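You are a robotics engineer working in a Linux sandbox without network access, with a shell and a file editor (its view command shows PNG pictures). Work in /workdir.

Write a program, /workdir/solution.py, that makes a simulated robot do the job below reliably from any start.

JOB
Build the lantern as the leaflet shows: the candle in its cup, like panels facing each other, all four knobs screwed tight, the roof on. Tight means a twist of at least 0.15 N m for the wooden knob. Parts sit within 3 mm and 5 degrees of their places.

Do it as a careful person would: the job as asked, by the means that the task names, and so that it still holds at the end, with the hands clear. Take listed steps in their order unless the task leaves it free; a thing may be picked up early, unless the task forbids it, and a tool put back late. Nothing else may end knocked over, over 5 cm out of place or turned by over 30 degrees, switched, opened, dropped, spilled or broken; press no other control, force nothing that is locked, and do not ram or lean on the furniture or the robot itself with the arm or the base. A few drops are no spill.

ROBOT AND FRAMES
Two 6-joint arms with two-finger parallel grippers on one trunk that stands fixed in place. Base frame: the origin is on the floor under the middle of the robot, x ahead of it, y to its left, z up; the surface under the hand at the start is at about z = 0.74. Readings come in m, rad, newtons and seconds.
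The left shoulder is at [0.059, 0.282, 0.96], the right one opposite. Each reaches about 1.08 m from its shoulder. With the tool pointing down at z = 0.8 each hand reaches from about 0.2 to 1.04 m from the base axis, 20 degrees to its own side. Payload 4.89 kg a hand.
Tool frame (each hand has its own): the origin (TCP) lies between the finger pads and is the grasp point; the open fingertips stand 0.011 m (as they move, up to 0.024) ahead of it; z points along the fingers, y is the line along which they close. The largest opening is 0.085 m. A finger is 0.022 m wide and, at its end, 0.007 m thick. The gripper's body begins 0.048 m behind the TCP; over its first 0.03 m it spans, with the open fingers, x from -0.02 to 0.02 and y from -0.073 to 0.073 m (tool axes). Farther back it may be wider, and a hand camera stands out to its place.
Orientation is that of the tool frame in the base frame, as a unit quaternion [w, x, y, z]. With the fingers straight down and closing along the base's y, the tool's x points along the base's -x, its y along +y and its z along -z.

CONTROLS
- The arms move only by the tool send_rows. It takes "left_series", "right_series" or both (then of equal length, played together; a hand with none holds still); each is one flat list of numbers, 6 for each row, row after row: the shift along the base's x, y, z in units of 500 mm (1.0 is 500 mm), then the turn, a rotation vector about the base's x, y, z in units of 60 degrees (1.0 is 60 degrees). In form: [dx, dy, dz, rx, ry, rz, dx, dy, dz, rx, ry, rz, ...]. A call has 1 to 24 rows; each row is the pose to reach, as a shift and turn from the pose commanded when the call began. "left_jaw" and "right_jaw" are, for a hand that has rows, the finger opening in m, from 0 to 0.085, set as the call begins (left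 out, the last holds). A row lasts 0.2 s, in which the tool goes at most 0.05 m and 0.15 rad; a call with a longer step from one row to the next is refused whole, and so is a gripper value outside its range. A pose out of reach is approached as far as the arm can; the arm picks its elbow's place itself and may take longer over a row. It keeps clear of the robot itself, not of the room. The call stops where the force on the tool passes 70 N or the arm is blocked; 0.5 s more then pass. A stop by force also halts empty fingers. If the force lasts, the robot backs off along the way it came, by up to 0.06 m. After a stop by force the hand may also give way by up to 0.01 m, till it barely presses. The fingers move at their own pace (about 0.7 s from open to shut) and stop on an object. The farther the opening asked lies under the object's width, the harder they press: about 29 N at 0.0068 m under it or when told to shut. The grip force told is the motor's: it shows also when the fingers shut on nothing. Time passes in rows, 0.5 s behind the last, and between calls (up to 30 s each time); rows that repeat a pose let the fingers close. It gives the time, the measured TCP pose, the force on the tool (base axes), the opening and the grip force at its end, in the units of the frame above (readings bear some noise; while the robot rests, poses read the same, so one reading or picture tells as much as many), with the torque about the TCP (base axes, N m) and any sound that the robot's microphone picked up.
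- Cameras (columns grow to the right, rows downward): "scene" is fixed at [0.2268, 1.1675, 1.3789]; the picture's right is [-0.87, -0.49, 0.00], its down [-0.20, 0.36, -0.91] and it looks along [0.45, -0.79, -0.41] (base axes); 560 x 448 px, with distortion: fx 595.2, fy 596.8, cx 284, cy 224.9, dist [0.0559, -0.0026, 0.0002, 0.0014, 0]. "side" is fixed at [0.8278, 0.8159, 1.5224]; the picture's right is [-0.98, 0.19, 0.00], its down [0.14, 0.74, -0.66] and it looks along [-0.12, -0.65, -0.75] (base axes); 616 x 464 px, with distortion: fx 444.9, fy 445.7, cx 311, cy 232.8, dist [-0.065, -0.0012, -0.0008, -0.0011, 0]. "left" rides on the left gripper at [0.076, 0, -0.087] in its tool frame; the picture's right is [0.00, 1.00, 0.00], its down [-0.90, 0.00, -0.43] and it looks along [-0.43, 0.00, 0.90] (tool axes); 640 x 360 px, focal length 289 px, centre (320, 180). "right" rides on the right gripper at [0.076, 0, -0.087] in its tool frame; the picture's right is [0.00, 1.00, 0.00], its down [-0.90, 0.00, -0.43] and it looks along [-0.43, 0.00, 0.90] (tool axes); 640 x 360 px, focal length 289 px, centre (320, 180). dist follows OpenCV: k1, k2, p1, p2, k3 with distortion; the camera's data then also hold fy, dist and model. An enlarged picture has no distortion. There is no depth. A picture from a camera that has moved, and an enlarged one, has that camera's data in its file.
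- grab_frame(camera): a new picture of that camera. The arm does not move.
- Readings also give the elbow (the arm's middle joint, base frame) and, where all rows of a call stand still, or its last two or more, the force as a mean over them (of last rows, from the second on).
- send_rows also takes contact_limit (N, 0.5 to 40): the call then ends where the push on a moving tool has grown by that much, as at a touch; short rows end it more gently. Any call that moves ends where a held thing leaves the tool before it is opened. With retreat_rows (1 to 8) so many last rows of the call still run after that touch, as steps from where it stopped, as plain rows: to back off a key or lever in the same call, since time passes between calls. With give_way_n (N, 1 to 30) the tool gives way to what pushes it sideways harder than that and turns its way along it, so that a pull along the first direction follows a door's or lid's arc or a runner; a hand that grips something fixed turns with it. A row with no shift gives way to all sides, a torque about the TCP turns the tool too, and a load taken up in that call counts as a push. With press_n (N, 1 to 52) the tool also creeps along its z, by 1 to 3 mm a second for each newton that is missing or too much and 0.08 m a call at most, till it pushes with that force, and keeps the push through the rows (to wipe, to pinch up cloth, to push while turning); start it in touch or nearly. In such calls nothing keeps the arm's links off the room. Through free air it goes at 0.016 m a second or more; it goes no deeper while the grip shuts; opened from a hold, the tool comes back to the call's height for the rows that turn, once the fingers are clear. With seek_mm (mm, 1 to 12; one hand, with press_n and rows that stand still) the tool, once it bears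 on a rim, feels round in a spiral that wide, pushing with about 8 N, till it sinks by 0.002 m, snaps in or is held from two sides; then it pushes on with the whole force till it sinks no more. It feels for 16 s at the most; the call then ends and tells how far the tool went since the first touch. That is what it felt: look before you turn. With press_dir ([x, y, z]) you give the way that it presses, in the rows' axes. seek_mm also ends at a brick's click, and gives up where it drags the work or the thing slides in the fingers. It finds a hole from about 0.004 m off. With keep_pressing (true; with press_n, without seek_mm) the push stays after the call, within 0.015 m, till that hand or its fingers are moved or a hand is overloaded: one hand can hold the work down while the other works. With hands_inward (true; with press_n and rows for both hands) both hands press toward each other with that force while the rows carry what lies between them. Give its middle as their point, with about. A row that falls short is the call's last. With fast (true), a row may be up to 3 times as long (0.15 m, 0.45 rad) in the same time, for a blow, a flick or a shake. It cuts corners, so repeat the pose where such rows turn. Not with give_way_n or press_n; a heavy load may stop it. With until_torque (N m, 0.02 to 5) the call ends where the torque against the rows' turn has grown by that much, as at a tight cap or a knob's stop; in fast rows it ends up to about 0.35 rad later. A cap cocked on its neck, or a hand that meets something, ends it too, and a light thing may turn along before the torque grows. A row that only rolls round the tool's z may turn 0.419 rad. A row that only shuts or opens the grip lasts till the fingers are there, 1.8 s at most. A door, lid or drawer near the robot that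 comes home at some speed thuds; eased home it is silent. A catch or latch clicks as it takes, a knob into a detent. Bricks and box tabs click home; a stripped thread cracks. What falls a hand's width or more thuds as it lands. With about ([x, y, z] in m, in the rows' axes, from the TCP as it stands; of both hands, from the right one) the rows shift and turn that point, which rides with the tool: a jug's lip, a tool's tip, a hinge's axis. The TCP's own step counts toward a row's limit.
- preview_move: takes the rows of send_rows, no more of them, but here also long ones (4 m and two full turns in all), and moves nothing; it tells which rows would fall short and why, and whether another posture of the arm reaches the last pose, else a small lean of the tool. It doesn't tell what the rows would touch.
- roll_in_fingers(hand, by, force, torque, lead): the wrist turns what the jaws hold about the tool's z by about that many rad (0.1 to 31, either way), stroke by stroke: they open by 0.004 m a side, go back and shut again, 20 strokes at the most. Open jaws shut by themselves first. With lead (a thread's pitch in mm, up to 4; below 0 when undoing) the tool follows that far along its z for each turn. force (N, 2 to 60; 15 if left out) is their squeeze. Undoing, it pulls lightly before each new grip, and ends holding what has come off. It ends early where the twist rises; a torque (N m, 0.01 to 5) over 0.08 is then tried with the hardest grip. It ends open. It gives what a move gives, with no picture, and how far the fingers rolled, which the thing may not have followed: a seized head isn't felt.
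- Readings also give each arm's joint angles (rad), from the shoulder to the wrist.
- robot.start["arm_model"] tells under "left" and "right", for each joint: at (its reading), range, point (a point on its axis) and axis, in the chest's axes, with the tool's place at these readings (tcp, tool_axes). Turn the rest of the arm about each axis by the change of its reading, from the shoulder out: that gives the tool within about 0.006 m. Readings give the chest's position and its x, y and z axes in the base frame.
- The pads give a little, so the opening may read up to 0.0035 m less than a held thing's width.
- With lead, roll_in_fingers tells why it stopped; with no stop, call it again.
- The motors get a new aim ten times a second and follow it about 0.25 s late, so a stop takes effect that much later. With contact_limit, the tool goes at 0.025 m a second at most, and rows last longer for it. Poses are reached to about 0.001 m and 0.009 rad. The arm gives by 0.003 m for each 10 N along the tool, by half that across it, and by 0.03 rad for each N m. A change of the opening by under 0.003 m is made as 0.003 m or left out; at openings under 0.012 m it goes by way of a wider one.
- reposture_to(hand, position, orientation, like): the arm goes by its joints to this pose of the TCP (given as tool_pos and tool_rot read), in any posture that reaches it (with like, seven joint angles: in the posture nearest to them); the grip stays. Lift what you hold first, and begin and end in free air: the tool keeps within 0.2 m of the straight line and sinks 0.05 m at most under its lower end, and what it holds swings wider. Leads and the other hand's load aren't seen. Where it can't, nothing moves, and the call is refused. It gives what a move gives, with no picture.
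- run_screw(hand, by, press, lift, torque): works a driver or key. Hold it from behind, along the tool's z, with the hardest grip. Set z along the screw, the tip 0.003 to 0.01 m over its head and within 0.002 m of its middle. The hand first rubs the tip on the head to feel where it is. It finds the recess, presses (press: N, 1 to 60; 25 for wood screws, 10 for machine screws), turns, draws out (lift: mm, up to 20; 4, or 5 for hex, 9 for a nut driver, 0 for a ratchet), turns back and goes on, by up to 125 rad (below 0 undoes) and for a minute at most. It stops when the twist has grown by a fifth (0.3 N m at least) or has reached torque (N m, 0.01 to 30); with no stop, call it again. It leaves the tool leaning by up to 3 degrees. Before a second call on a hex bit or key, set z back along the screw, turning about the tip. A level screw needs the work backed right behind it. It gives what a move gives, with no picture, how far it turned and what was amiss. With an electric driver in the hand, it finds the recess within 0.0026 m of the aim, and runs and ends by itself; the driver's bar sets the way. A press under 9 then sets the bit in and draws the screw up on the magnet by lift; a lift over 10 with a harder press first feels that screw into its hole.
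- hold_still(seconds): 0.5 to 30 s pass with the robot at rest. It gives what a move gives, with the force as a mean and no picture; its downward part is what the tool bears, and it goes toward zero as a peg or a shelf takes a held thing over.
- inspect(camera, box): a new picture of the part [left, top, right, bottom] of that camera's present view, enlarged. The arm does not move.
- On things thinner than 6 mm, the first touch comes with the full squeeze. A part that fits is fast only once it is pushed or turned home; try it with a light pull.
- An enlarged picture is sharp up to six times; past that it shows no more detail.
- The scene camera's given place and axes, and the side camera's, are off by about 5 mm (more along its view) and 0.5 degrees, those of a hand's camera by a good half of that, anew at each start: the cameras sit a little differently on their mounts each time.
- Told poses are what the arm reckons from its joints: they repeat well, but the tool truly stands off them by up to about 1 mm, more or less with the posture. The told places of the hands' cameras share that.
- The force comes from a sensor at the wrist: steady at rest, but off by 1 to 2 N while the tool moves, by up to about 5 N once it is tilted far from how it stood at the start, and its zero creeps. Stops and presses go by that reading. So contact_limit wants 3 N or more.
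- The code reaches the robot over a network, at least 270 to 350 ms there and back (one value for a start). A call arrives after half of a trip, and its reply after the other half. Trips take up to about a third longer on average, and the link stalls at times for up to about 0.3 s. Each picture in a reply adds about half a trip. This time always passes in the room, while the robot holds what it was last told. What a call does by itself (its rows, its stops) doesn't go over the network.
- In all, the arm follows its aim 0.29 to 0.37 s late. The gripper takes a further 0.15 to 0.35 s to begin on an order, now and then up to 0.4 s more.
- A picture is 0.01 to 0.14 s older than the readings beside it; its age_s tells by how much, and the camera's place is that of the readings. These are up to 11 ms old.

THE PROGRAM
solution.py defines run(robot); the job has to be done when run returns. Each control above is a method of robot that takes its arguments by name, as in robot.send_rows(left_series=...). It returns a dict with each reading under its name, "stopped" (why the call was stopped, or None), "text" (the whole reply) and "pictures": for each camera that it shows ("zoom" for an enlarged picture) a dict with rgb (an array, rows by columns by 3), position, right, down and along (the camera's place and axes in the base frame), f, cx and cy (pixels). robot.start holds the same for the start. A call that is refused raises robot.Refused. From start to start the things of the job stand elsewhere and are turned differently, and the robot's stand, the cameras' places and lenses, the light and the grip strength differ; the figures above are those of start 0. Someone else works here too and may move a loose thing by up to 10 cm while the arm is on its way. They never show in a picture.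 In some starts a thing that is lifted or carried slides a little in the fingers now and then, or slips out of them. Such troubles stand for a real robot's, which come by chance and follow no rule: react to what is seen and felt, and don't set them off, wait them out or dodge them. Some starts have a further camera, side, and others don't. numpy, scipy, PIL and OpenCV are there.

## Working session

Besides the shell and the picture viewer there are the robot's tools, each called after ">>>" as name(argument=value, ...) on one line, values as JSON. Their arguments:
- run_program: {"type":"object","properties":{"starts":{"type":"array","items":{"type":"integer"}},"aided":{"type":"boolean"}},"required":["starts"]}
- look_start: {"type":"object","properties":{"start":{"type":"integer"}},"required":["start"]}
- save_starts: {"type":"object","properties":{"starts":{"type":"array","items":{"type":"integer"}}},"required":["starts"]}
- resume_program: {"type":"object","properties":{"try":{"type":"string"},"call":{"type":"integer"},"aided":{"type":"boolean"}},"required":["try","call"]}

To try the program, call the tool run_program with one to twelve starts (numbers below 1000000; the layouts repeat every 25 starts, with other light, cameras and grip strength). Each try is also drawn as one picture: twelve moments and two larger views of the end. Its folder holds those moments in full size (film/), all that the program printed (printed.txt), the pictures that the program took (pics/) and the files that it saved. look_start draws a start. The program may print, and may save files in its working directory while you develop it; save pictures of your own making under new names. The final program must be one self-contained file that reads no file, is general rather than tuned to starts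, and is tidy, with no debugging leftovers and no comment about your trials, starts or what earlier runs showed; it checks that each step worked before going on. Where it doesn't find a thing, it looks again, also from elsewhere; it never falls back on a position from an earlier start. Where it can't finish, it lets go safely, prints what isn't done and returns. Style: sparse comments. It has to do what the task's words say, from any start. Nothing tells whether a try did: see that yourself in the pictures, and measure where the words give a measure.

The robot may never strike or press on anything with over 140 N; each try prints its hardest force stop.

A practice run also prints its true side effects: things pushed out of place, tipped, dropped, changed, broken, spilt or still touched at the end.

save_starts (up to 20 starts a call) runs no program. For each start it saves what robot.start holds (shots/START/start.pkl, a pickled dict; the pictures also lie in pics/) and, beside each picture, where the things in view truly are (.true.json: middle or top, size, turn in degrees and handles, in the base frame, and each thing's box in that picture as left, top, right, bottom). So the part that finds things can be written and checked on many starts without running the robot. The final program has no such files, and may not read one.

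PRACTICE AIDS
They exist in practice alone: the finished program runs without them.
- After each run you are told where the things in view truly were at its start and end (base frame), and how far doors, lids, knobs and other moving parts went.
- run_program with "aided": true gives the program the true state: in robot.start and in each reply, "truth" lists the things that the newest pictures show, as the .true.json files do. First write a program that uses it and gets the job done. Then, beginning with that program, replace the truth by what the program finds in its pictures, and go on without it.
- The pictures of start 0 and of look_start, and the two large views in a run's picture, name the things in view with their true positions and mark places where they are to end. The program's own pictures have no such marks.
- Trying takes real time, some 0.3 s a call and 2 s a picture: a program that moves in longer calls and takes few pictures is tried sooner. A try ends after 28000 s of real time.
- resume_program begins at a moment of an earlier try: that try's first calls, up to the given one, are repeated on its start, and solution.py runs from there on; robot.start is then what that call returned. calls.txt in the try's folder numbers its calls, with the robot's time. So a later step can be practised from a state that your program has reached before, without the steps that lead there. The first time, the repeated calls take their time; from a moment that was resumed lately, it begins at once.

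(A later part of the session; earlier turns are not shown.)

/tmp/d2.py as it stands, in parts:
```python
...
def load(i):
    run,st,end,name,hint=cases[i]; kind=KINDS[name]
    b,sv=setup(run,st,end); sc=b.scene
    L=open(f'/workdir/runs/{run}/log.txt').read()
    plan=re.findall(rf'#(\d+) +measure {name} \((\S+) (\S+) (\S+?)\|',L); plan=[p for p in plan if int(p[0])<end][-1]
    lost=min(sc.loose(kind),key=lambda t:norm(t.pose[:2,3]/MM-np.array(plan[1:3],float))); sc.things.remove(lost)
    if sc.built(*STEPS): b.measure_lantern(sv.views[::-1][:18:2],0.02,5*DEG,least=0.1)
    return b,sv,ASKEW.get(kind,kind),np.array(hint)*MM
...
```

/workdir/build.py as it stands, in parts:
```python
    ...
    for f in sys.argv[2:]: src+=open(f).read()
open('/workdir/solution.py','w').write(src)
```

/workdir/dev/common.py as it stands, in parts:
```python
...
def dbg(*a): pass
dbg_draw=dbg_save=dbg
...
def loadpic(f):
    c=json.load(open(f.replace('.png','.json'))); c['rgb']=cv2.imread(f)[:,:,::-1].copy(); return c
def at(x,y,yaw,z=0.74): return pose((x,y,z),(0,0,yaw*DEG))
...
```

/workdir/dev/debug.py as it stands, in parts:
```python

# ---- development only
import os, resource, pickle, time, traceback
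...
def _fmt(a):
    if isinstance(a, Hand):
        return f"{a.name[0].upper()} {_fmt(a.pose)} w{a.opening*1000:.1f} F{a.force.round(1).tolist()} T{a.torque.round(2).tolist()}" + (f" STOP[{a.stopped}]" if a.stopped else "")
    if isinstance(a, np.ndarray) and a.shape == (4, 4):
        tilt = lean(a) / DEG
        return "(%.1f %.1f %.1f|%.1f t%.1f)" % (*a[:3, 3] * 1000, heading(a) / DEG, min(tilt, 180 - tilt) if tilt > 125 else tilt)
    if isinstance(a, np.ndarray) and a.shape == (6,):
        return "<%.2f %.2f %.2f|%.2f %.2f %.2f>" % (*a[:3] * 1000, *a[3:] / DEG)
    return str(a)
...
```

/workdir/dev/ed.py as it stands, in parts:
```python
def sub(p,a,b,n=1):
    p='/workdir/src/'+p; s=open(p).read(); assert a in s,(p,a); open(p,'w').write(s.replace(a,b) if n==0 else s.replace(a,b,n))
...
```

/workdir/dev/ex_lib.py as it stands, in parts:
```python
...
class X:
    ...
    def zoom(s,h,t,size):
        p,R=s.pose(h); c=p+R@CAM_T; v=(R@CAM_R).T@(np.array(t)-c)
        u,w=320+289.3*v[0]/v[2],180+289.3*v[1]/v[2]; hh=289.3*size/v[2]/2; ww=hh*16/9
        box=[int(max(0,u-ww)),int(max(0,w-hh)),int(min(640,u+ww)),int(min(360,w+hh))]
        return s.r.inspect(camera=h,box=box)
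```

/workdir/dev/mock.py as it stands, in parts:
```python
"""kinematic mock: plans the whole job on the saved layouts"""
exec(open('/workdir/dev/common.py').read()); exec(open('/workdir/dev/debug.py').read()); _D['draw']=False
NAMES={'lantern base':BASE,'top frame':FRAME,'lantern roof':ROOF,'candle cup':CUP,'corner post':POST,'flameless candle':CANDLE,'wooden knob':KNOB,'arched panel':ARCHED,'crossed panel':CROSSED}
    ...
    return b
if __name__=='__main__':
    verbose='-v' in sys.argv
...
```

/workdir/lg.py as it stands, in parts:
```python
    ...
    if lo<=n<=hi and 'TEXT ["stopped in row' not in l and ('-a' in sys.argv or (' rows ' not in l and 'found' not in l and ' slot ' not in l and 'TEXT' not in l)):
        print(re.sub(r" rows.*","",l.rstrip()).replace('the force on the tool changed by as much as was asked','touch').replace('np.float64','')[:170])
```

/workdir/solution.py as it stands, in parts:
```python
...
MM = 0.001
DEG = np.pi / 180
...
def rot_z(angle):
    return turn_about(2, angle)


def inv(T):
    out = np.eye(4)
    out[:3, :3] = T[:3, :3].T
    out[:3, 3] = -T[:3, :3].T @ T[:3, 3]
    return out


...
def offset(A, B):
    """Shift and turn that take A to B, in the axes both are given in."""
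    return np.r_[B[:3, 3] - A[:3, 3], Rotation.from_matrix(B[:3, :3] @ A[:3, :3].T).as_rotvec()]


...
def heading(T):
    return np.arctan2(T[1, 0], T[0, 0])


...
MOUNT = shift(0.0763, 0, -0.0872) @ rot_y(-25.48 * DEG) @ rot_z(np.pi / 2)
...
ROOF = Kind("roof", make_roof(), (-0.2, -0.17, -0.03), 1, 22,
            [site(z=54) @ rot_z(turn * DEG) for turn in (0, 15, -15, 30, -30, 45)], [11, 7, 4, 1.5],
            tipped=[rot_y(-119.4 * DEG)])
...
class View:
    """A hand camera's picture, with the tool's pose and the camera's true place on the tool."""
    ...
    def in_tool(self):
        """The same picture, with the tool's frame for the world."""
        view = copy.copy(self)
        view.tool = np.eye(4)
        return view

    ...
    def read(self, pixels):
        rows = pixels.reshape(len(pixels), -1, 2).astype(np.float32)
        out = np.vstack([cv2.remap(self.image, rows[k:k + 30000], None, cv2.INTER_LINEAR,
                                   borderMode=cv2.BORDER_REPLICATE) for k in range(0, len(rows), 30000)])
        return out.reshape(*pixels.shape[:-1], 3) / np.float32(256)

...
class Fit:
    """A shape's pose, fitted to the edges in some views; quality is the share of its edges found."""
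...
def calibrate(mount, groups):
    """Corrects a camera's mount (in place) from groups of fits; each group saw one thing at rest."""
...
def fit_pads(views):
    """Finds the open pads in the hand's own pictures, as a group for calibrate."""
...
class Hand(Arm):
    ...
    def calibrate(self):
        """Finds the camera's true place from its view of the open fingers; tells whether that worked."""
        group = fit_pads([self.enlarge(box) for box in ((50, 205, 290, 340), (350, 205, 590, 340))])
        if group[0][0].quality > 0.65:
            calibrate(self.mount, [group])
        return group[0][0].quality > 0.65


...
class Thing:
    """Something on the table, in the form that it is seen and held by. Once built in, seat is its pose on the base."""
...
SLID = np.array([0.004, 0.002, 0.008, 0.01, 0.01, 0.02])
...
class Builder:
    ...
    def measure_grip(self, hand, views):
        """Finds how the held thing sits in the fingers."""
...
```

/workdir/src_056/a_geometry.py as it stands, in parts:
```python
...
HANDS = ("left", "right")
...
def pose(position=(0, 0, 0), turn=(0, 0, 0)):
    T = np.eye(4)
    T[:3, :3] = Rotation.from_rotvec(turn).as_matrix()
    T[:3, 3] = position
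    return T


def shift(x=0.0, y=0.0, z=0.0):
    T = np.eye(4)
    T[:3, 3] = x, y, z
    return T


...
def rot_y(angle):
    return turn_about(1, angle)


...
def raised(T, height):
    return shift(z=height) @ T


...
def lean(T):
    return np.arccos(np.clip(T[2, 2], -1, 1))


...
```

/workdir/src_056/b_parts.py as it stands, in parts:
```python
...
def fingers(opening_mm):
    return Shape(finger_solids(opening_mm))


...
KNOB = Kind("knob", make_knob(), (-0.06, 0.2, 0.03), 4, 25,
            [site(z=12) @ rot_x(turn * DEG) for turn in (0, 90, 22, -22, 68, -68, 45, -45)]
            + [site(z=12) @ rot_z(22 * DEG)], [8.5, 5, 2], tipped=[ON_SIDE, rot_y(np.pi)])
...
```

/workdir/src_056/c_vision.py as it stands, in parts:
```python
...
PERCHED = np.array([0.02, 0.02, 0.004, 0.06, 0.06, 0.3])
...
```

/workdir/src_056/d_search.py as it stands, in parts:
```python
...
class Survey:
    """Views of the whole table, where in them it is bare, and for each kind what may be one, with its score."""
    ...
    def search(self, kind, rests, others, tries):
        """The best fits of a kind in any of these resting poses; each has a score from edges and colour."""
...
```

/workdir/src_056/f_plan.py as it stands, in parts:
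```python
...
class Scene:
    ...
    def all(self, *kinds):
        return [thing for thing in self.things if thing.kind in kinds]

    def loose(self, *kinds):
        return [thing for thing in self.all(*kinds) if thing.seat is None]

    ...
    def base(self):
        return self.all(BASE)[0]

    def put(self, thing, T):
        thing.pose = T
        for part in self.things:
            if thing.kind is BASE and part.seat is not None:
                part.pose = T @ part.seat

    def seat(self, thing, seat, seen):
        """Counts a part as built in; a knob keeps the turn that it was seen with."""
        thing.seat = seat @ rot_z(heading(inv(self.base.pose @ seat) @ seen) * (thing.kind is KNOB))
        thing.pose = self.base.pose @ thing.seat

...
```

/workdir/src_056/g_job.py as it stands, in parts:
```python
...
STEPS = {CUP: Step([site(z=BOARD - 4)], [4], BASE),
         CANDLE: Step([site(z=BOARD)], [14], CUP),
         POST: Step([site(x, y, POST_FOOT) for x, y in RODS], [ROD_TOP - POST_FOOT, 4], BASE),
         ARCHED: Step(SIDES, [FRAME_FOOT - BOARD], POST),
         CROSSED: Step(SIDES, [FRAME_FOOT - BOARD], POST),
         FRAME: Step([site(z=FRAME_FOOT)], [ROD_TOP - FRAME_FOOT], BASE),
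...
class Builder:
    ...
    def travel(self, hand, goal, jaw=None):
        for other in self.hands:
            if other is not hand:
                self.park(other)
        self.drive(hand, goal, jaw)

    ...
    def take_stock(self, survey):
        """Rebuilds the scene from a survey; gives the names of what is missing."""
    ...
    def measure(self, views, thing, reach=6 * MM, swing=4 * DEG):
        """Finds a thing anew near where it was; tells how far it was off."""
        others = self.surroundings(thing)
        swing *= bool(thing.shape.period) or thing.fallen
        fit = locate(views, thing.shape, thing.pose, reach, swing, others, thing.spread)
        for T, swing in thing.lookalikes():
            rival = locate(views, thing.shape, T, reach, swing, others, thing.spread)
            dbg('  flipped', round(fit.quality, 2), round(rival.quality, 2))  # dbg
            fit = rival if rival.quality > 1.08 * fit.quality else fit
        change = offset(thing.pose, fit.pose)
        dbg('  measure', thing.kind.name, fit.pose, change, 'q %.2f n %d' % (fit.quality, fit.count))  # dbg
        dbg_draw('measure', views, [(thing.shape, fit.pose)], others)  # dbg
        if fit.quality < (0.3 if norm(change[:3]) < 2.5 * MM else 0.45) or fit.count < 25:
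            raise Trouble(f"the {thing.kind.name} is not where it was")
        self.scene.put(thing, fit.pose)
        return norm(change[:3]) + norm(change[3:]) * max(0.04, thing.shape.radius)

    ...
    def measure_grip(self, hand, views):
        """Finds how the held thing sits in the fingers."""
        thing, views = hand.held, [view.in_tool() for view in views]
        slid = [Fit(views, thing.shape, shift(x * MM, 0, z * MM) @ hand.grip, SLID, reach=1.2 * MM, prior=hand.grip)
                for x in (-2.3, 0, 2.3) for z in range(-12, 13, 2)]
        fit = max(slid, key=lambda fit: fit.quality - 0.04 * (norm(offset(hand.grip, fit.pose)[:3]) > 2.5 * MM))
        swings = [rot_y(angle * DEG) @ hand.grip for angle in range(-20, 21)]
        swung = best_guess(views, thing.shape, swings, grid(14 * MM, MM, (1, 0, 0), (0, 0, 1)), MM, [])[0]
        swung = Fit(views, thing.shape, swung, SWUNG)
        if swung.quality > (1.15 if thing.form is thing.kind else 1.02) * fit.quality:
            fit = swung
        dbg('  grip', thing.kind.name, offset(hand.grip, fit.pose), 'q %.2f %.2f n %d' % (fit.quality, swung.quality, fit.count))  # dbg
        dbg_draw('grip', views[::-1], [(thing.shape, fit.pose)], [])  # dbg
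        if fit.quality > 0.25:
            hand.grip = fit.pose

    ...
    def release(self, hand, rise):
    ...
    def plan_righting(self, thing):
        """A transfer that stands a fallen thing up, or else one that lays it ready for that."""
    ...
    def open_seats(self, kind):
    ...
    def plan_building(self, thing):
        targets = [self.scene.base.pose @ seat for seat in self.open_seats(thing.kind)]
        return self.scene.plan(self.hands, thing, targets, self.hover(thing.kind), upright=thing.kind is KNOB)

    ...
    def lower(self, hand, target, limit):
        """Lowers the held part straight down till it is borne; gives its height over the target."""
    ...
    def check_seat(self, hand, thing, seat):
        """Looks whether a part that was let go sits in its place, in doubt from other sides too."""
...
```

View /workdir/m.png

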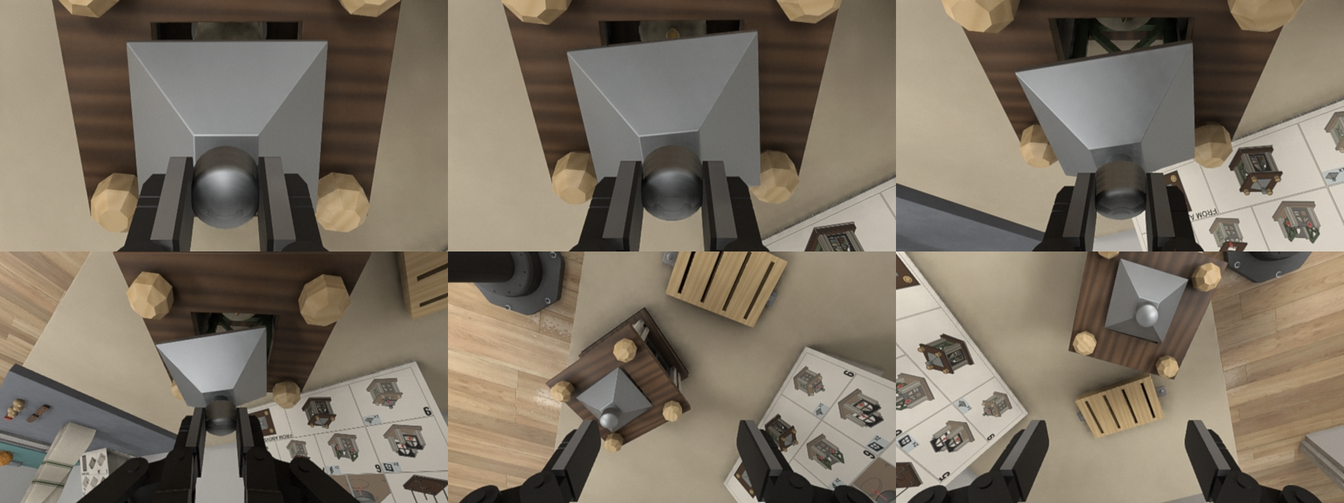

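```bash
cd /workdir && sed -n '/^def best_guess/,/^def clear_views/p' src/c_vision.py | head -60; sed -n '/^class Fit/,/^def /p' src/c_vision.py | head -70; sed -n 196,217p src/b_parts.py; grep -n -A12 "^def make_roof" src/b_parts.py; ls runs/058_start153/pics | grep png | sort -n | tail -8 | tr '\n' ' '
```

```text
def best_guess(views, shape, guesses, shifts, step, others, masked=True, most=300):
    """Of all the guessed poses, each under all the shifts, the one that most edges agree with, and its merit."""
    best, top = guesses[0], -np.inf
    for T in guesses:
        support, count = np.zeros(len(shifts)), np.zeros(len(shifts))
        for view in views:
            points, tangents = visible_outline(view, shape, T, others)
            if len(points) > 4:
                thin = slice(None, None, 1 + len(points) // most)
                s, n = edge_support(view, apply(T, points[thin]), tangents[thin] @ T[:3, :3].T, shifts,
                                    0.6 * step * view.scale(apply(T, shape.middle)), masked)
                support += s
                count += n
        merit = support / np.maximum(count, max(0.7 * count.max(), 0.2 * min(len(shape.points), most) * len(views)))
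        if merit.max() > top:
            best, top = shift(*shifts[merit.argmax()]) @ T, merit.max()
    return best, top


def grid(reach, step, a=(1, 0, 0), b=(0, 1, 0)):
    ticks = np.arange(-round(reach / step), round(reach / step) + 1) * step
    return (ticks[:, None, None] * np.asarray(a) + ticks[:, None] * np.asarray(b)).reshape(-1, 3)


class Matches:
    """Edge points of a shape, each with the line in the picture that it was found on."""

    def __init__(self, view, shape, T, others, reach):
        self.view = view
        self.points, tangents = visible_outline(view, shape, T, others)
        if not len(self.points):
            return
        world = apply(T, self.points)
        pixels = view.project(world)
        self.normals = view.normals(world, tangents @ T[:3, :3].T)
        reach = max(2.0, reach * view.scale(world.mean(0)))
        distance, self.clear = view.nearest_edges(pixels, self.normals, reach)
        self.lines = (pixels * self.normals).sum(1) + distance
        self.width = reach / 2

    def equations(self, T):
        """Residuals (pixels), their weights, and their change with the point's place."""
        camera = self.view.camera
        world = apply(T, self.points)
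        q = apply(inv(camera), world)
        residual = self.lines - (self.view.project(world) * self.normals).sum(1)
        slope = np.c_[self.normals, -(self.normals * q[:, :2]).sum(1) / q[:, 2]] * self.view.f / q[:, 2:]
        return residual, self.clear / (1 + (residual / self.width) ** 2) ** 2, slope @ camera[:3, :3].T, world


class Fit:
    """A shape's pose, fitted to the edges in some views; quality is the share of its edges found."""

    def __init__(self, views, shape, T, spread=RESTING, others=(), reach=1.5 * MM, prior=None):
        prior = T if prior is None else prior
        stiffness = np.diag(spread ** -2.0)
        stiffness[3:, 3:] += (not shape.period) * 1e6 * np.outer(T[:3, 2], T[:3, 2])
        self.pose, self.quality, self.count = T, 0.0, 0
        for share in (1, 0.7, 0.45, 0.3, 0.2):
            self.matches = [m for m in (Matches(v, shape, self.pose, list(others), share * reach) for v in views)
class Fit:
    """A shape's pose, fitted to the edges in some views; quality is the share of its edges found."""

    def __init__(self, views, shape, T, spread=RESTING, others=(), reach=1.5 * MM, prior=None):
        prior = T if prior is None else prior
        stiffness = np.diag(spread ** -2.0)
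        stiffness[3:, 3:] += (not shape.period) * 1e6 * np.outer(T[:3, 2], T[:3, 2])
        self.pose, self.quality, self.count = T, 0.0, 0
        for share in (1, 0.7, 0.45, 0.3, 0.2):
            self.matches = [m for m in (Matches(v, shape, self.pose, list(others), share * reach) for v in views)
                            if len(m.points)]
            if not self.matches:
                return
            for _ in range(3):
                A, b = stiffness.copy(), stiffness @ offset(self.pose, prior)
                for match in self.matches:
                    residual, weight, slope, world = match.equations(self.pose)
                    J = np.c_[slope, np.cross(world - self.pose[:3, 3], slope)]
                    A += J.T @ (J * weight[:, None]) / 2
                    b += J.T @ (weight * residual) / 2
                self.pose = moved(self.pose, np.linalg.solve(A, b))
        for match in self.matches:
            match.trust = match.equations(self.pose)[1]
        weights = np.concatenate([m.trust for m in self.matches])
        self.quality, self.count = weights.mean(), len(weights)


def locate(views, shape, T, reach, swing, others=(), spread=RESTING):
        for kind, shape, colour, z in (
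            (ARCHED, make_open_panel(ARCHES, ARCHES[0]), (-0.8, -0.15, -0.03), 29),
            (CROSSED, make_open_panel(CROSS, [(31, 14), (31, 91), (1, 52.5)]), (-0.3, -0.09, 0.13), 52.5))}
ASKEW = {kind: Kind(kind.name, FLAT[kind].shape, np.add(kind.colour, FLAT[kind].colour) / 2, 2, 6,
                    [site(x, 0, z) for x, z in ((0, 96), (38, 52.5), (38, 96), (38, 9), (0, 9))],
                    [12, 6], tipped=[ON_SIDE], role=kind) for kind in PANELS}
FRAME = Kind("top frame", make_frame(), (-0.65, 0.2, -0.04), 1, 42, [site(x, 54, 6) for x in (0, 10, -10)],
             [4.4, 3, 1.5, 0, -1.5])
KNOB = Kind("knob", make_knob(), (-0.06, 0.2, 0.03), 4, 25,
            [site(z=12) @ rot_x(turn * DEG) for turn in (0, 90, 22, -22, 68, -68, 45, -45)]
            + [site(z=12) @ rot_z(22 * DEG)], [8.5, 5, 2], tipped=[ON_SIDE, rot_y(np.pi)])
ROOF = Kind("roof", make_roof(), (-0.2, -0.17, -0.03), 1, 22,
            [site(z=54) @ rot_z(turn * DEG) for turn in (0, 15, -15, 30, -30, 45)], [11, 7, 4, 1.5],
            tipped=[rot_y(-119.4 * DEG)])
REVERSIBLE = POST, CROSSED, FRAME
STUB = make_stub()
SLOTS = [site(x, 0, 6) @ rot_z(np.pi / 2) for x in (-63, -21, 21, 63)]
FULL_RACK = Kind("rack", joined([(RACK.shape, np.eye(4))] + [(ARCHED.shape, slot) for slot in SLOTS], 180), None)


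def fallen_forms(kind):
    return [FLAT[kind], ASKEW[kind]] if kind in PANELS else [kind]
129:def make_roof():
130-    rings = [square(76, 7), square(76, 11), square(22, 37)]
131-    finial = np.vstack([ring(11, 45), ring(11, 59), ring(7, 62)])
132-    return Shape([np.vstack(rings), finial, box((-32, 32), (-32, 32), (0, 7))], facets(*rings) + loop(ring(11, 45)),
133-                 [(0, 0, 11, 45, 11, 57), (0, 0, 6, 37, 6, 45)])
134-
135-
136-def make_rack():
137-    rings = [box((-84.5,), (-56, 56), (z,)).tolist() + box((84.5,), (56, -56), (z,)).tolist() for z in (0, 24)]
138-    rings = np.array(rings)
139-    return Shape([np.vstack(rings), box((-107, 107), (-12, 12), (0, 6))], facets(*rings), spacing=4, period=180)
140-
141-
1221_right.png 1223_right.png 1225_right.png 1228_left.png 1234_left.png 1235_zoom.png 1240_left.png 1241_zoom.png 
```

```bash
cd /workdir && sed -n '/    def plan(self/,/    def standoff/p' src/f_plan.py | head -75; ls dev; cat runs/058_start153/pics/522_zoom.json | tr -d ' \n' | cut -c1-500; echo; sed -n '/^class View/,/    def project/p' src/c_vision.py
```

```text
    def plan(self, hands, thing, targets, hover, upright=False, patience=400):
        """The best way for one hand to take a thing straight to one of the target poses, or None."""
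        kind, options, slant = thing.form, [], LEVEL if thing.spread is RESTING else 50 * DEG
        for hand in hands:
            picks = thing.pose @ kind.grasps
            costs = kind.costs + awkwardness(hand, picks, kind.width, LIFT, slant)
            costs += 0.03 * np.abs(hand.joints(picks)[:, 5] - hand.joints(hand.pose)[5])
            for miss in self.misses:
                costs += (norm(picks[:, :3, 3] - miss[:3, 3]) < 0.012) * (picks[:, :3, 2] @ miss[:3, 2] > 0.97)
            usable = np.flatnonzero(np.isfinite(costs))
            places = np.array(targets)[:, None] @ kind.grasps[usable]
            total = costs[usable] + awkwardness(hand, places, kind.width, hover)
            total += 0.03 * np.abs(hand.joints(places)[..., 5])
            total[upright & (places[..., 2, 2] > -0.999)] = np.inf
            options += [(total[t, g], hand, usable[g], t) for t, g in zip(*np.nonzero(np.isfinite(total)))]
        best = None
        taking = functools.cache(lambda hand, g: self.room_to_take(hand, thing, kind.grasps[g]))
        for cost, hand, g, t in sorted(options, key=lambda option: option[0]):
            if patience < 0 or (best and cost > best.cost - 0.1):
                break
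            room, opening = taking(hand, g)
            if room < MM:
                continue
            patience -= 1 + 5 * bool(best)
            grasp, target = kind.grasps[g], targets[t]
            cost += 0.6 * max(0, 1 - room / 0.009)
            if (best and cost > best.cost) or self.room_to_leave(hand, thing, grasp, target, hover) < 0.7 * MM:
                continue
            patience -= 10
            if self.route(hand, raised(thing.pose @ grasp, LIFT), raised(target @ grasp, hover), kind.width,
                          self.bodies(thing), (thing.shape, inv(grasp)), tries=10):
                best = Transfer(hand, thing, grasp, opening, target, hover, cost)
        return best

    def free_spots(self, thing, rest, hands, keep_out=()):
        """Roomy places on the table within easy reach of one of the hands, the handiest first."""
        size = norm(apply(rest, thing.shape.vertices)[:, :2]).max()
        spots = CELLS[::5, ::5].reshape(-1, 3)
        room = self.room_at(spots, self.bodies(thing) + list(keep_out), 0.2)
        reach = np.min([norm(spots[:, :2] - hand.shoulder[:2]) for hand in hands], axis=0)
        wanted = size + (0.1 if thing.fallen else 0.04)
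        costs = norm(spots - thing.pose[:3, 3]) + 3 * (reach - 0.8).clip(0) + 6 * (wanted - room).clip(0)
        chosen = []
        for spot in spots[[k for k in np.argsort(costs) if room[k] > size + 0.005 and reach[k] < 0.89]]:
            if all(norm(spot - other) > 0.05 for other in chosen):
                chosen.append(spot)
        return chosen[:14]

    def stretch(self, hands, states):
        """How hard it is to build on a base at these states (x, y, heading)."""
        rods = states[..., None, :2] + ROD_CIRCLE * heading_vector(states[..., 2:] + np.arange(0.5, 4) * np.pi / 2)
        rack = self.all(RACK)[0].pose[:3, 3]
        near, far = (norm(rods - hand.shoulder[:2]).max(-1)
                     for hand in sorted(hands, key=lambda hand: norm(hand.shoulder - rack)))
        overhang = self.corners[0][0] + 0.02 - rods[..., 0].min(-1)
        return sum((excess.clip(0) / 0.015) ** 2 for excess in (near - 0.86, far - 0.875, overhang))

    def base_ways(self, hands):
        """Ways for the base to where both hands can work on it, the best first, by a beam search over straight pulls.

        Each is a list of pulls (a rod and the base's states) and the things that are in its way."""
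        here = np.r_[self.base.pose[:2, 3], heading(self.base.pose)]
        things = [t for t in self.things if t.seat is None and t.kind not in (BASE, *PANELS)]
        rims = [np.vstack([rim_points(apply(t.pose, solid)) for solid in t.shape.solids]) for t in things]
        points, firsts = np.vstack(rims).astype(np.float32), np.cumsum([0] + [len(rim) for rim in rims[:-1]])
        fixed = np.array([t.kind in (RACK, LEAFLET) for t in things])

        def rooms(states):
            states = states.astype(np.float32)
            x, y = np.moveaxis(points - states[..., None, :2], -1, 0)
            c, s = np.cos(states[..., 2:]), np.sin(states[..., 2:])
            return np.minimum.reduceat(np.maximum(np.abs(c * x + s * y), np.abs(c * y - s * x)), firsts, -1) - 0.08

        def crowding(room):
            return 0.5 * (1 - room / 0.035).clip(0, 1).sum(-1)
cal.py
cal2.py
cases.json
cases.py
common.py
cupflip.py
cupflip2.py
cupflip3.py
debug.py
dims.py
dims2.py
dims3.py
dims4.py
dims5.py
dims6.py
ed.py
edge.py
edge2.py
ends.py
ex_lib.py
find.py
flip.py
flipk.py
gripset.py
griptest.py
kin.py
knobs.py
knobs2.py
knobs3.py
knobs4.py
knobz.py
knobz2.py
knobz3.py
leaf.py
mkinj.py
mock.py
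mockfall.py
mounts.pkl
ortho.py
pads.py
perch.py
replan.py
restock.py
right.py
rims.py
rodfit.py
rodfit2.py
rodset.pkl
rodset.py
rodview.py
scores.py
shapes0.py
slips.py
steps.py
stock.py
{"position":[0.6792,-0.0505,1.0646],"right":[-0.7952,0.6063,0.0039],"down":[0.5488,0.717,0.4297],"along":[0.2577,0.3438,-0.903],"f":578.7,"cx":312.0,"cy":158.0,"age_s":0.047}

class View:
    """A hand camera's picture, with the tool's pose and the camera's true place on the tool."""

    def __init__(self, picture, mount, opening):
        told = np.eye(4)
        told[:3, :3] = Rotation.from_matrix(np.c_[picture["right"], picture["down"], picture["along"]]).as_matrix()
        told[:3, 3] = picture["position"]
        self.tool = told @ inv(MOUNT)
        self.mount = mount
        self.fingers = fingers(round(max(opening, 0) / MM))
        self.f = picture["f"]
        self.centre = np.array([picture["cx"], picture["cy"]]) - 0.5
        self.size = np.array(picture["rgb"].shape[1::-1])
        image = cv2.GaussianBlur(picture["rgb"].astype(np.float32), (0, 0), 0.8)
        self.image = (256 * image).astype(np.uint16)
        self.edges, self.noise = self.find_edges(image)

    @property
    def camera(self):
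        return self.tool @ self.mount

    def in_tool(self):
        """The same picture, with the tool's frame for the world."""
        view = copy.copy(self)
        view.tool = np.eye(4)
        return view

    def project(self, points):
```

```bash
cd /workdir && cat dev/common.py | head -30; cat > dev/roofgrip.py <<'EOF'
import sys,json,glob,time,numpy as np
from PIL import Image
exec(open('/workdir/solution.py').read().split('# ---- development only')[0].replace('dbg_draw(','(lambda *a:0)(').replace("dbg(","(lambda *a:0)("))
D='/workdir/runs/058_start153/pics/'
def pic(n):
    f=glob.glob(D+'%03d_*.png'%n)[0]; p=json.load(open(f[:-3]+'json')); p['rgb']=np.array(Image.open(f).convert('RGB')); return p
zs=sorted(int(f.split('/')[-1].split('_')[0]) for f in glob.glob(D+'*zoom.png'))[:4]
mounts={}
for name,ns in (('left',zs[:2]),('right',zs[2:])):
    m=MOUNT.copy(); g=fit_pads([View(pic(n),m,0.085) for n in ns]); calibrate(m,[g]); mounts[name]=m
def fmt(a): return "<%.1f %.1f %.1f|%.1f %.1f %.1f>"%(*a[:3]*1000,*a[3:]/DEG)
class H: pass
if __name__=='__main__':
  for name,ns in (('right',(522,567)),('left',(670,715,761,806,852,898,1235))):
    v=View(pic(ns[0]),mounts[name],0.022).in_tool()
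    gs=[inv(g) for g in ROOF.grasps if abs(g[2,2])>0.999]
    grip=max(gs,key=lambda g:Fit([v],ROOF.shape,g,SLID).quality); g0=grip
    h=H(); h.held=Thing(ROOF,np.eye(4)); h.grip=grip; print(name,grip[:3,3].round(4))
    for n in ns:
        v=View(pic(n),mounts[name],0.022); t=time.time()
        Builder.measure_grip(None,h,[v])
        f=Fit([v.in_tool()],ROOF.shape,h.grip,SLID*0.01,reach=1.2*MM)
        print(n,fmt(offset(g0,h.grip)),'q %.2f'%f.quality,'%.1fs'%(time.time()-t),'world',fmt(offset(np.eye(4),v.tool@h.grip@rot_z(-heading(v.tool@h.grip))))[:-5],round(heading(v.tool@h.grip)/DEG%90,1))
EOF
python3 dev/roofgrip.py
```

```text
import glob,json,pickle,time,sys
def dbg(*a): pass
dbg_draw=dbg_save=dbg
for _f in sorted(glob.glob('/workdir/src/*.py')): exec(compile(open(_f).read(),_f,'exec'))
np.set_printoptions(precision=2,suppress=True,linewidth=170)
def loadpic(f):
    c=json.load(open(f.replace('.png','.json'))); c['rgb']=cv2.imread(f)[:,:,::-1].copy(); return c
def at(x,y,yaw,z=0.74): return pose((x,y,z),(0,0,yaw*DEG))
def draw(v,items,im=None):
    im=(v.image // 256).astype(np.uint8) if im is None else im
    for sh,T in items:
        P,_=visible_outline(v,sh,T,[])
        for p in v.project(apply(T,P)): cv2.circle(im,tuple(np.round(p*16).astype(int)),10,(255,0,0),-1,cv2.LINE_AA,4)
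    return im
def sheet(ims,out,cols=3,scale=1):
    ims=[cv2.resize(i,(640,360)) if i.shape[:2]!=(360,640) else i for i in ims]
    while len(ims)%cols: ims.append(ims[0]*0)
    W=np.vstack([np.hstack(ims[i:i+cols]) for i in range(0,len(ims),cols)])[:,:,::-1]
    cv2.imwrite(out,cv2.resize(W,None,fx=scale,fy=scale,interpolation=cv2.INTER_AREA))
def callpics(run):
    """call number -> picture file"""
    calls=[l.split() for l in open(f'/workdir/runs/{run}/calls.txt') if l[0].isdigit()]
    ns=[int(c[0]) for c in calls if c[-1] in('grab_frame','inspect')]
    fs=sorted((f for f in glob.glob(f'/workdir/runs/{run}/pics/*.png') if not f.split('/')[-1].startswith('000')),key=lambda f:int(f.split('/')[-1].split('_')[0]))
    assert len(ns)==len(fs),(len(ns),len(fs))
    return dict(zip(ns,fs))
def mounts(run): return dict(zip(HANDS,pickle.load(open(sorted(glob.glob(f'/workdir/runs/{run}/state*'))[0],'rb'))['mounts']))
right [-0.     -0.      0.0712]
522 <8.2 -0.0 -3.6|-0.2 13.6 -0.1> q 0.28 0.4s world <720.0 3.9 909.8|-10.6 8.6 52.8
567 <15.0 -0.1 -4.9|-0.4 22.0 0.7> q 0.27 0.4s world <720.0 3.6 911.6|-8.5 6.6 52.6
left [-0.     -0.      0.0672]
670 <-0.8 -0.2 0.1|0.0 -0.6 -0.2> q 0.77 0.4s world <725.8 10.2 910.3|-0.5 -0.4  53.1
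715 <-6.3 0.2 3.9|-0.3 -6.7 -0.3> q 0.69 0.4s world <729.2 8.8 906.6|-3.4 -4.9 53.0
761 <2.1 0.4 4.3|0.1 10.4 -0.3> q 0.29 0.4s world <718.5 17.7 912.0|9.9 14.3 52.5
806 <18.9 0.7 -3.5|-0.1 17.2 -0.3> q 0.29 0.4s world <711.4 23.5 915.2|4.4 5.5  53.0
852 <20.5 0.7 -6.5|-0.6 29.0 -0.4> q 0.26 0.4s world <723.5 13.9 912.6|7.4 9.1  52.8
898 <26.2 1.0 -11.9|-1.4 35.5 -0.2> q 0.26 0.4s world <719.1 16.6 912.9|4.7 4.8  52.9
1235 <16.1 0.8 -2.6|-1.4 18.3 -0.7> q 0.31 0.4s world <713.3 20.7 913.3|12.1 13.9  53.9
```

```bash
cd /workdir && python3 - <<'EOF'
exec(open('dev/ed.py').read())
sub('g_job.py','''        swings = [rot_y(angle * DEG) @ hand.grip for angle in range(-20, 21)]
''','''        twists = range(-12, 13, 2) if thing.kind is ROOF else [0]
        swings = [rot_y(swing * DEG) @ hand.grip @ rot_z(twist * DEG) for swing in range(-20, 21) for twist in twists]
''')
sub('g_job.py','''"""Finds how the held thing sits in the fingers."""''','''"""Finds how the held thing sits in the fingers; the roof may also twist about its round top."""''')
EOF
python3 build.py && python3 dev/roofgrip.py; sed -n '/    def room_to_take/,/    def route/p' src/f_plan.py | head -50; sed -n '/    def has_room_for/,/    def /p' src/f_plan.py | head -14
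```

```text
right [-0.     -0.      0.0712]
522 <0.6 0.1 -1.3|0.1 -0.2 4.7> q 0.69 1.0s world <724.5 10.1 907.5|0.2 -0.0  48.0
567 <10.7 0.4 -2.0|0.5 11.4 4.8> q 0.64 1.0s world <722.5 7.6 909.5|-0.4 -0.1  48.5
left [-0.     -0.      0.0672]
670 <-0.8 -0.2 0.1|0.0 -0.6 -0.2> q 0.77 1.0s world <725.8 10.2 910.3|-0.5 -0.4  53.1
715 <-6.3 0.2 3.9|-0.3 -6.7 -0.3> q 0.69 1.0s world <729.2 8.8 906.6|-3.4 -4.9 53.0
761 <-5.6 0.0 6.9|0.2 -6.0 -5.2> q 0.74 1.0s world <724.0 12.9 908.4|0.0 1.2 57.7
806 <0.7 -0.9 7.2|0.7 0.8 -6.1> q 0.71 0.9s world <726.2 10.2 907.8|-6.2 -7.1  58.8
852 <12.0 -1.8 5.7|0.8 12.5 -8.0> q 0.63 1.0s world <731.1 4.7 903.4|-4.4 -2.7  60.1
898 <17.0 -2.3 4.0|0.5 18.2 -10.0> q 0.58 1.0s world <729.5 4.4 903.4|-8.6 -7.0  62.3
1235 <-0.4 -0.2 0.5|0.1 -0.7 0.0> q 0.76 1.0s world <725.8 10.0 910.2|-0.6 -0.4  52.9
    def room_to_take(self, hand, thing, grasp):
        """The least room on the way down to a thing and up with it, and the opening to come with."""
        T, others = thing.pose @ grasp, self.bodies(thing)
        room = self.room_along(hand, [T, raised(T, LIFT)], thing.form.width, others, needed=MM)
        if room < MM:
            return room, 0.0
        way = line(self.standoff(hand, thing, grasp), T, 0.012)[::-1]
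        options = []
        for spare in (0.016, 0.009):
            opening = thing.form.width + spare
            own = min(gap(gripper(round(opening / MM)), P, thing.shape, thing.pose) for P in way)
            options.append((min(room, self.room_along(hand, way, opening, others, needed=MM), 3 * own - 4 * MM,
                                0.6 * spare), opening))
        return max(options)

    def room_to_leave(self, hand, thing, grasp, target, hover):
        T = target @ grasp
        way = [T] + line(T, raised(T, hover), 0.015)
        return self.room_along(hand, way, thing.form.width + 0.008, self.bodies(thing), needed=0.7 * MM)

    def plan(self, hands, thing, targets, hover, upright=False, patience=400):
        """The best way for one hand to take a thing straight to one of the target poses, or None."""
        kind, options, slant = thing.form, [], LEVEL if thing.spread is RESTING else 50 * DEG
        for hand in hands:
            picks = thing.pose @ kind.grasps
            costs = kind.costs + awkwardness(hand, picks, kind.width, LIFT, slant)
            costs += 0.03 * np.abs(hand.joints(picks)[:, 5] - hand.joints(hand.pose)[5])
            for miss in self.misses:
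                costs += (norm(picks[:, :3, 3] - miss[:3, 3]) < 0.012) * (picks[:, :3, 2] @ miss[:3, 2] > 0.97)
            usable = np.flatnonzero(np.isfinite(costs))
            places = np.array(targets)[:, None] @ kind.grasps[usable]
            total = costs[usable] + awkwardness(hand, places, kind.width, hover)
            total += 0.03 * np.abs(hand.joints(places)[..., 5])
            total[upright & (places[..., 2, 2] > -0.999)] = np.inf
            options += [(total[t, g], hand, usable[g], t) for t, g in zip(*np.nonzero(np.isfinite(total)))]
        best = None
        taking = functools.cache(lambda hand, g: self.room_to_take(hand, thing, kind.grasps[g]))
        for cost, hand, g, t in sorted(options, key=lambda option: option[0]):
            if patience < 0 or (best and cost > best.cost - 0.1):
                break
            room, opening = taking(hand, g)
            if room < MM:
                continue
            patience -= 1 + 5 * bool(best)
            grasp, target = kind.grasps[g], targets[t]
            cost += 0.6 * max(0, 1 - room / 0.009)
            if (best and cost > best.cost) or self.room_to_leave(hand, thing, grasp, target, hover) < 0.7 * MM:
                continue
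            patience -= 10
            if self.route(hand, raised(thing.pose @ grasp, LIFT), raised(target @ grasp, hover), kind.width,
    def has_room_for(self, thing):
        """Whether a thing can be there beside the others; parts may sit in the rack and in the lantern."""
        hosts = self.all(LEAFLET) + self.all(RACK) * (thing.kind in PANELS)
        if thing.spread is PERCHED:
            hosts += [part for part in self.all(BASE) + self.built(CUP, POST, FRAME) if part.kind is not thing.kind]
        return all(gap(thing.shape, thing.pose, *body) > -4 * MM for body in self.bodies(*hosts))

    @property
    def base(self):
```

```bash
cd /workdir && cat > dev/roofstock.py <<'EOF'
exec(open('/workdir/dev/common.py').read())
D='/workdir/runs/058_start153/pics/'
def fmt(a):
    if isinstance(a,np.ndarray) and a.shape==(4,4): return "(%.1f %.1f %.1f|%.1f t%.1f)"%(*a[:3,3]*1000,heading(a)/DEG,lean(a)/DEG)
    if isinstance(a,np.ndarray) and a.shape==(6,): return "<%.1f %.1f %.1f|%.1f %.1f %.1f>"%(*a[:3]*1000,*a[3:]/DEG)
    return str(a)
def dbg(*a):
    if 'roof' in map(str,a): print('   ',*map(fmt,a))
fs={int(f.split('/')[-1].split('_')[0]):f for f in glob.glob(D+'*.png')}
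zs=sorted(n for n in fs if 'zoom' in fs[n])[:4]
class R: start={f'{n}_{k}':v for n in HANDS for k,v in dict(tool_rot=[0,0,1,0],tool_pos=[0.45,0.42 if n=='left' else -0.42,1.1],grip_width=0.085,force=[0,0,0],ft_torque=[0,0,0]).items()}|{'stopped':None}
b=Builder(R)
for h,ns in zip(b.hands,(zs[:2],zs[2:])): calibrate(h.mount,[fit_pads([View(loadpic(fs[n]),h.mount,0.085) for n in ns])])
def views(first):
    ns=[n for n in sorted(fs) if n>=first and 'zoom' not in fs[n]][:18]
    return [View(loadpic(fs[n]),b.hands['right' in fs[n]].mount,0.085) for n in ns]
b.take_stock(Survey(views(1)))
sc=b.scene; roof0=sc.all(ROOF)[0]; sc.put(sc.base,at(0.726,0.012,143))
for kind in list(STEPS)[:-1]:
    for t in sc.loose(kind):
        S=b.open_seats(kind)[0]; sc.seat(t,S,sc.base.pose@S)
roof0.pose=sc.base.pose@STEPS[ROOF].seats[0]
for first in map(int,sys.argv[1:]):
    print('survey',first,b.take_stock(Survey(views(first))))
    for r in sc.all(ROOF):
        print('  roof',fmt(r.pose),'seated' if r.seat is not None else 'perched' if r.spread is PERCHED else 'resting')
        if r.seat is None:
            p=b.plan_righting(r) if r.fallen else b.plan_building(r)
            print('  plan',p and (p.hand.name,fmt(r.pose@p.grasp),round(p.cost,2)))
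        else: r.seat=None
EOF
ls runs/058_start153/pics | grep png | sort -n | awk -F_ '$1>=940' | awk -F_ '{if ($2!=p) printf "%s ",$0; p=$2}'; echo; python3 dev/roofstock.py 585 624 2>&1 | tail -30
```

```text
941_left.png 977_right.png 996_left.png 1016_right.png 1035_left.png 1054_right.png 1074_left.png 1093_right.png 1112_left.png 1131_right.png 1151_left.png 1170_right.png 1190_left.png 1209_right.png 1228_left.png 1235_zoom.png 1240_left.png 1241_zoom.png 
      found roof (867.0 -470.5 739.6|49.5 t0.0) standing 0.49
      check roof <-2.6 -2.4 3.0|-0.7 0.2 -1.5> q 0.40 0.40 n 645
      found roof (722.4 8.6 880.6|141.3 t0.9) on_lantern 0.29
      found roof (722.4 8.6 880.6|141.3 t0.9) toppled 0.29
      found roof (721.3 7.0 899.0|51.0 t173.1) perched 0.62
survey 585 []
  roof (721.3 7.0 899.0|51.0 t173.1) perched
  plan None
      check roof <-3.7 -2.5 1.9|-0.7 0.7 -2.1> q 0.33 0.28 n 964
      found roof (721.5 8.3 879.6|140.6 t0.9) on_lantern 0.23
      found roof (721.5 8.3 879.6|140.6 t0.9) toppled 0.23
      found roof (1292.4 -294.9 778.5|161.2 t119.4) toppled 0.13
      found roof (1293.2 -291.5 778.5|158.1 t119.4) toppled 0.13
      found roof (1270.3 105.9 778.3|141.2 t119.4) toppled 0.12
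      found roof (720.9 6.9 898.7|140.7 t174.1) perched 0.55
survey 624 []
  roof (720.9 6.9 898.7|140.7 t174.1) perched
  plan None
```

```bash
cd /workdir && sed -n '/    def search_near/,/^    def [a-z_]*(self.*):$/p' src/d_search.py | head -40; sed -n '/^def score/,/^def \|^class /p' src/*.py | head -14; sed -n '/^class Kind/,/^def \|^[A-Z]* = /p' src/b_parts.py | head -34
```

```text
    def search_near(self, kind, place, others, tries=16):
        """The best fits of a kind round a place, where it may lean on other things or lie on top of them."""
        shape, guesses, fits = kind.shape, [], []
        step = np.clip(shape.radius / 12, 3.5 * MM, 6 * MM)
        tops = {round(apply(T, solid)[:, 2].max(), 2) for body, T in others for solid in body.solids
                if outside(footprint(body, T), place) < 0.09 and body is not LEAFLET.shape}
        middle = np.r_[place[:2], TABLE]
        views = clear_views(self.views, middle + 0.06 * UP, [], 6)
        coloured, masks = zip(*(narrowed(view, kind, 0.4 * shape.radius * view.scale(middle + 0.06 * UP), others)
                                for view in views))
        shifts = np.vstack([grid(0.12, step) + (level - TABLE) * UP for level in tops | {TABLE}])
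        room = np.min([body.distance(apply(inv(T), middle + shifts + 0.012 * UP)) for body, T in others], axis=0)
        shifts = shifts[room > -0.01]
        for rests in attitudes(kind, 2.4 * step):
            middles = middle + shifts + apply(rests[0], shape.middle)
            doubts = sum(view.lookup(mask, middles) for view, mask in zip(views, masks))
            likely = shifts[doubts <= max(1, doubts.min())]
            T, merit = best_guess(coloured, shape, [shift(*middle) @ rest for rest in rests], likely, step, [], most=70)
            if all(gap(shape, T, *body) > -8 * MM for body in others):
                guesses.append((merit * np.sqrt(colour_match(views, kind, T, others)), T))
        for _, T in sorted(guesses, key=lambda guess: -guess[0])[:tries]:
            views = clear_views(self.views, apply(T, shape.middle), [], 9) or self.views
            for share in (0.7, 0.4, 0.25):
                poses = [spun(T, shape.middle, share * 1.5 * step / shape.radius * turn) for turn in CUBE]
                T = best_guess(views, shape, poses, share * step * box(*[range(-2, 3)] * 3), share * step, others)[0]
            fit = Fit(views, shape, T, PERCHED, others, 2.5 * MM)
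            fit.score = score(views, kind, fit, others)
            if kind is FRAME:  # Its sheen hides its colour when it leans.
                fit.score = max(fit.score, fit.quality - 0.32)
            if kind is KNOB and all(gap(shape, fit.pose, *body) > 6 * MM for body in others):
                fit.score *= 0.8
            fits += [fit] * bool(lowest(shape, fit.pose) > TABLE - 5 * MM)
        return fits
def score(views, kind, fit, others):
    """How surely a fit shows a thing of this kind, from its edges and its colour."""
    shown = min(1, fit.count / (0.6 * len(kind.shape.points)))
    return fit.quality * shown * np.sqrt(colour_match(views, kind, fit.pose, others))


def footprint(shape, T):
class Kind:
    """A sort of thing. Its colour is given against the table's; its sites are poses whose y the jaws close along.

    The hand's camera has to stay sight (mm) away from its axis to tell how it is held. Tipped are the ways in which it
    may lie, the first with its top toward the robot. A kind with a role is another form of that kind."""

    def __init__(self, name, shape, colour, count=1, width=0.0, sites=(), bites=(), sight=0.0, tipped=(), role=None):
        self.name, self.shape, self.colour, self.count, self.width = name, shape, colour, count, width * MM
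        self.role = role or self
        self.turns = np.array([rot_z(a) for a in np.arange(0, 6.28, shape.period or 15 * DEG)])
        self.upright = [(np.eye(4), shape.period)] * (role is None)
        self.tipped = [(self.resting(T), shape.period if T[2, 2] < -0.9 else 2 * np.pi) for T in tipped]
        grasps, costs = [], []
        for turn, (rank, site), flip, tilt, (shallow, bite) in itertools.product(
                self.turns, enumerate(sites), (0, np.pi), np.arange(48) * 7.5 * DEG, enumerate(bites)):
            grasp = turn @ site @ rot_y(tilt) @ rot_z(flip) @ shift(z=bite * MM - fingertip(self.width))
            if norm((grasp @ MOUNT)[:2, 3]) >= sight * MM:
                grasps.append(grasp)
                costs.append(0.1 * rank + 0.3 * shallow)
        single = np.unique(np.round(grasps, 4) + 0.0, axis=0, return_index=True)[1]
        self.grasps, self.costs = np.array(grasps)[single], np.array(costs)[single]

    def resting(self, T):
        x, y, _ = apply(T, self.shape.middle)
        return shift(-x, -y, -lowest(self.shape, T)) @ T


def site(x=0.0, y=0.0, z=0.0):
```

```bash
cd /workdir && cat >> dev/roofstock.py <<'EOF'
EOF
sed -i 's/^def views(first):/_sn=Survey.search_near\ndef sn(s,*a):\n    F=_sn(s,*a); print("    near",[(round(f.score,2),round(f.quality,2),fmt(f.pose)) for f in sorted(F,key=lambda f:-f.score)[:5]]); return F\nSurvey.search_near=sn\ndef views(first):/' dev/roofstock.py && sed -i "s/if 'roof' in map(str,a): print/if 'roof' in map(str,a) and 'toppled' not in map(str,a): print/" dev/roofstock.py && python3 dev/roofstock.py 585 957 1035 1112 2>&1 | sed 's/np.float64//g' | tail -30
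```

```text
      found roof (867.0 -470.5 739.6|49.5 t0.0) standing 0.49
      check roof <-2.6 -2.4 3.0|-0.7 0.2 -1.5> q 0.40 0.40 n 645
      found roof (722.4 8.6 880.6|141.3 t0.9) on_lantern 0.29
    near [((0.62), (0.66), '(721.3 7.0 899.0|51.0 t173.1)'), ((0.61), (0.66), '(721.1 6.8 898.7|140.9 t174.1)'), ((0.6), (0.65), '(719.9 5.4 881.3|50.9 t6.6)'), ((0.6), (0.65), '(719.9 5.4 881.3|51.0 t6.6)'), ((0.6), (0.65), '(719.9 5.5 881.4|50.9 t6.5)')]
      found roof (721.3 7.0 899.0|51.0 t173.1) perched 0.62
survey 585 []
  roof (721.3 7.0 899.0|51.0 t173.1) perched
  plan None
      check roof <-3.8 -4.0 2.2|-0.9 1.2 0.4> q 0.39 0.40 n 831
      found roof (721.3 6.8 879.8|143.1 t1.6) on_lantern 0.29
    near [((0.65), (0.69), '(721.1 5.5 899.3|-35.4 t172.7)'), ((0.62), (0.66), '(721.1 5.5 899.2|-125.4 t172.8)'), ((0.59), (0.63), '(719.7 3.8 881.2|-35.5 t6.6)'), ((0.59), (0.63), '(719.7 3.8 881.2|54.5 t6.7)'), ((0.59), (0.63), '(719.7 3.8 881.2|54.5 t6.6)')]
      found roof (721.1 5.5 899.3|-35.4 t172.7) perched 0.65
survey 957 []
  roof (721.1 5.5 899.3|-35.4 t172.7) perched
  plan None
      check roof <-3.3 -2.6 2.1|-0.0 0.2 0.5> q 0.31 0.29 n 958
      found roof (722.0 8.3 879.9|143.1 t0.3) on_lantern 0.21
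    near [((0.52), (0.57), '(720.8 5.9 900.0|-35.6 t171.5)'), ((0.52), (0.55), '(719.2 4.1 881.1|54.5 t6.4)'), ((0.51), (0.55), '(719.2 4.1 881.1|54.5 t6.4)'), ((0.51), (0.55), '(719.2 4.1 881.1|54.5 t6.4)'), ((0.51), (0.55), '(719.2 4.1 881.1|-35.5 t6.4)')]
      found roof (720.8 5.9 900.0|-35.6 t171.5) perched 0.52
survey 1035 []
  roof (720.8 5.9 900.0|-35.6 t171.5) perched
  plan None
      check roof <-3.6 -3.9 2.1|-0.8 0.8 1.1> q 0.39 0.37 n 644
      found roof (721.5 7.0 879.8|143.8 t1.3) on_lantern 0.3
    near [((0.65), (0.67), '(721.1 5.7 899.5|144.6 t173.3)'), ((0.58), (0.65), '(719.7 4.2 881.7|54.6 t6.4)'), ((0.58), (0.65), '(719.7 4.2 881.7|-125.4 t6.3)'), ((0.58), (0.64), '(719.7 4.2 881.7|54.6 t6.4)'), ((0.58), (0.64), '(719.7 4.2 881.7|54.6 t6.4)')]
      found roof (721.1 5.7 899.5|144.6 t173.3) perched 0.65
survey 1112 []
  roof (721.1 5.7 899.5|144.6 t173.3) perched
  plan None
```

```bash
cd /workdir && python3 - <<'EOF'
exec(open('dev/ed.py').read())
sub('d_search.py','''            if kind is KNOB and all(gap''','''            if kind is ROOF and lean(fit.pose) > 150 * DEG:  # Upside down, any bare square passes for it.
                fit.score *= 0.7
            if kind is KNOB and all(gap''')
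EOF
python3 dev/roofstock.py 585 957 1035 1112 2>&1 | sed 's/np.float64//g' | grep -v "near\|check\|found"
cat > exp/rooftwist.py <<'EOF'

_start=int(re.search(r'start(\d+)', os.getcwd())[1])
_TW={3:(6,0),28:(-9,0),8:(5,1),13:(-7,1)}[_start]
_insert=Builder.insert; _mg=Builder.measure_grip; _once=[1]
def _ins(b,hand,seat):
    if hand.held.kind is ROOF and _once:
        _once.pop(); hand.grip=hand.grip@rot_z(_TW[0]*DEG); dbg('INJECT twist',_TW)
        if _TW[1]:
            thing=hand.held; target=b.scene.base.pose@seat@shift(0.003,0.003,0)
            b.travel(hand,raised(target@inv(hand.grip),0.03)); b.lower(hand,target,5); b.release(hand,0.05)
            return b.check_seat(hand,thing,seat)
    return _insert(b,hand,seat)
Builder.insert=_ins
EOF
python3 build.py '' exp/rooftwist.py
```

```text
survey 585 []
  roof (719.9 5.4 881.3|50.9 t6.6) perched
  plan ('left', '(724.7 11.4 948.1|141.0 t173.4)', (0.06))
survey 957 []
  roof (719.7 3.8 881.2|54.5 t6.8) perched
  plan ('left', '(724.3 10.3 947.9|144.5 t173.2)', (0.07))
survey 1035 []
  roof (719.2 4.1 881.1|54.6 t6.4) perched
  plan ('left', '(723.7 10.1 947.8|144.5 t173.6)', (0.06))
survey 1112 []
  roof (719.7 4.2 881.7|-125.4 t6.4) perched
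  plan ('left', '(724.5 9.9 948.5|144.6 t173.6)', (0.06))
```

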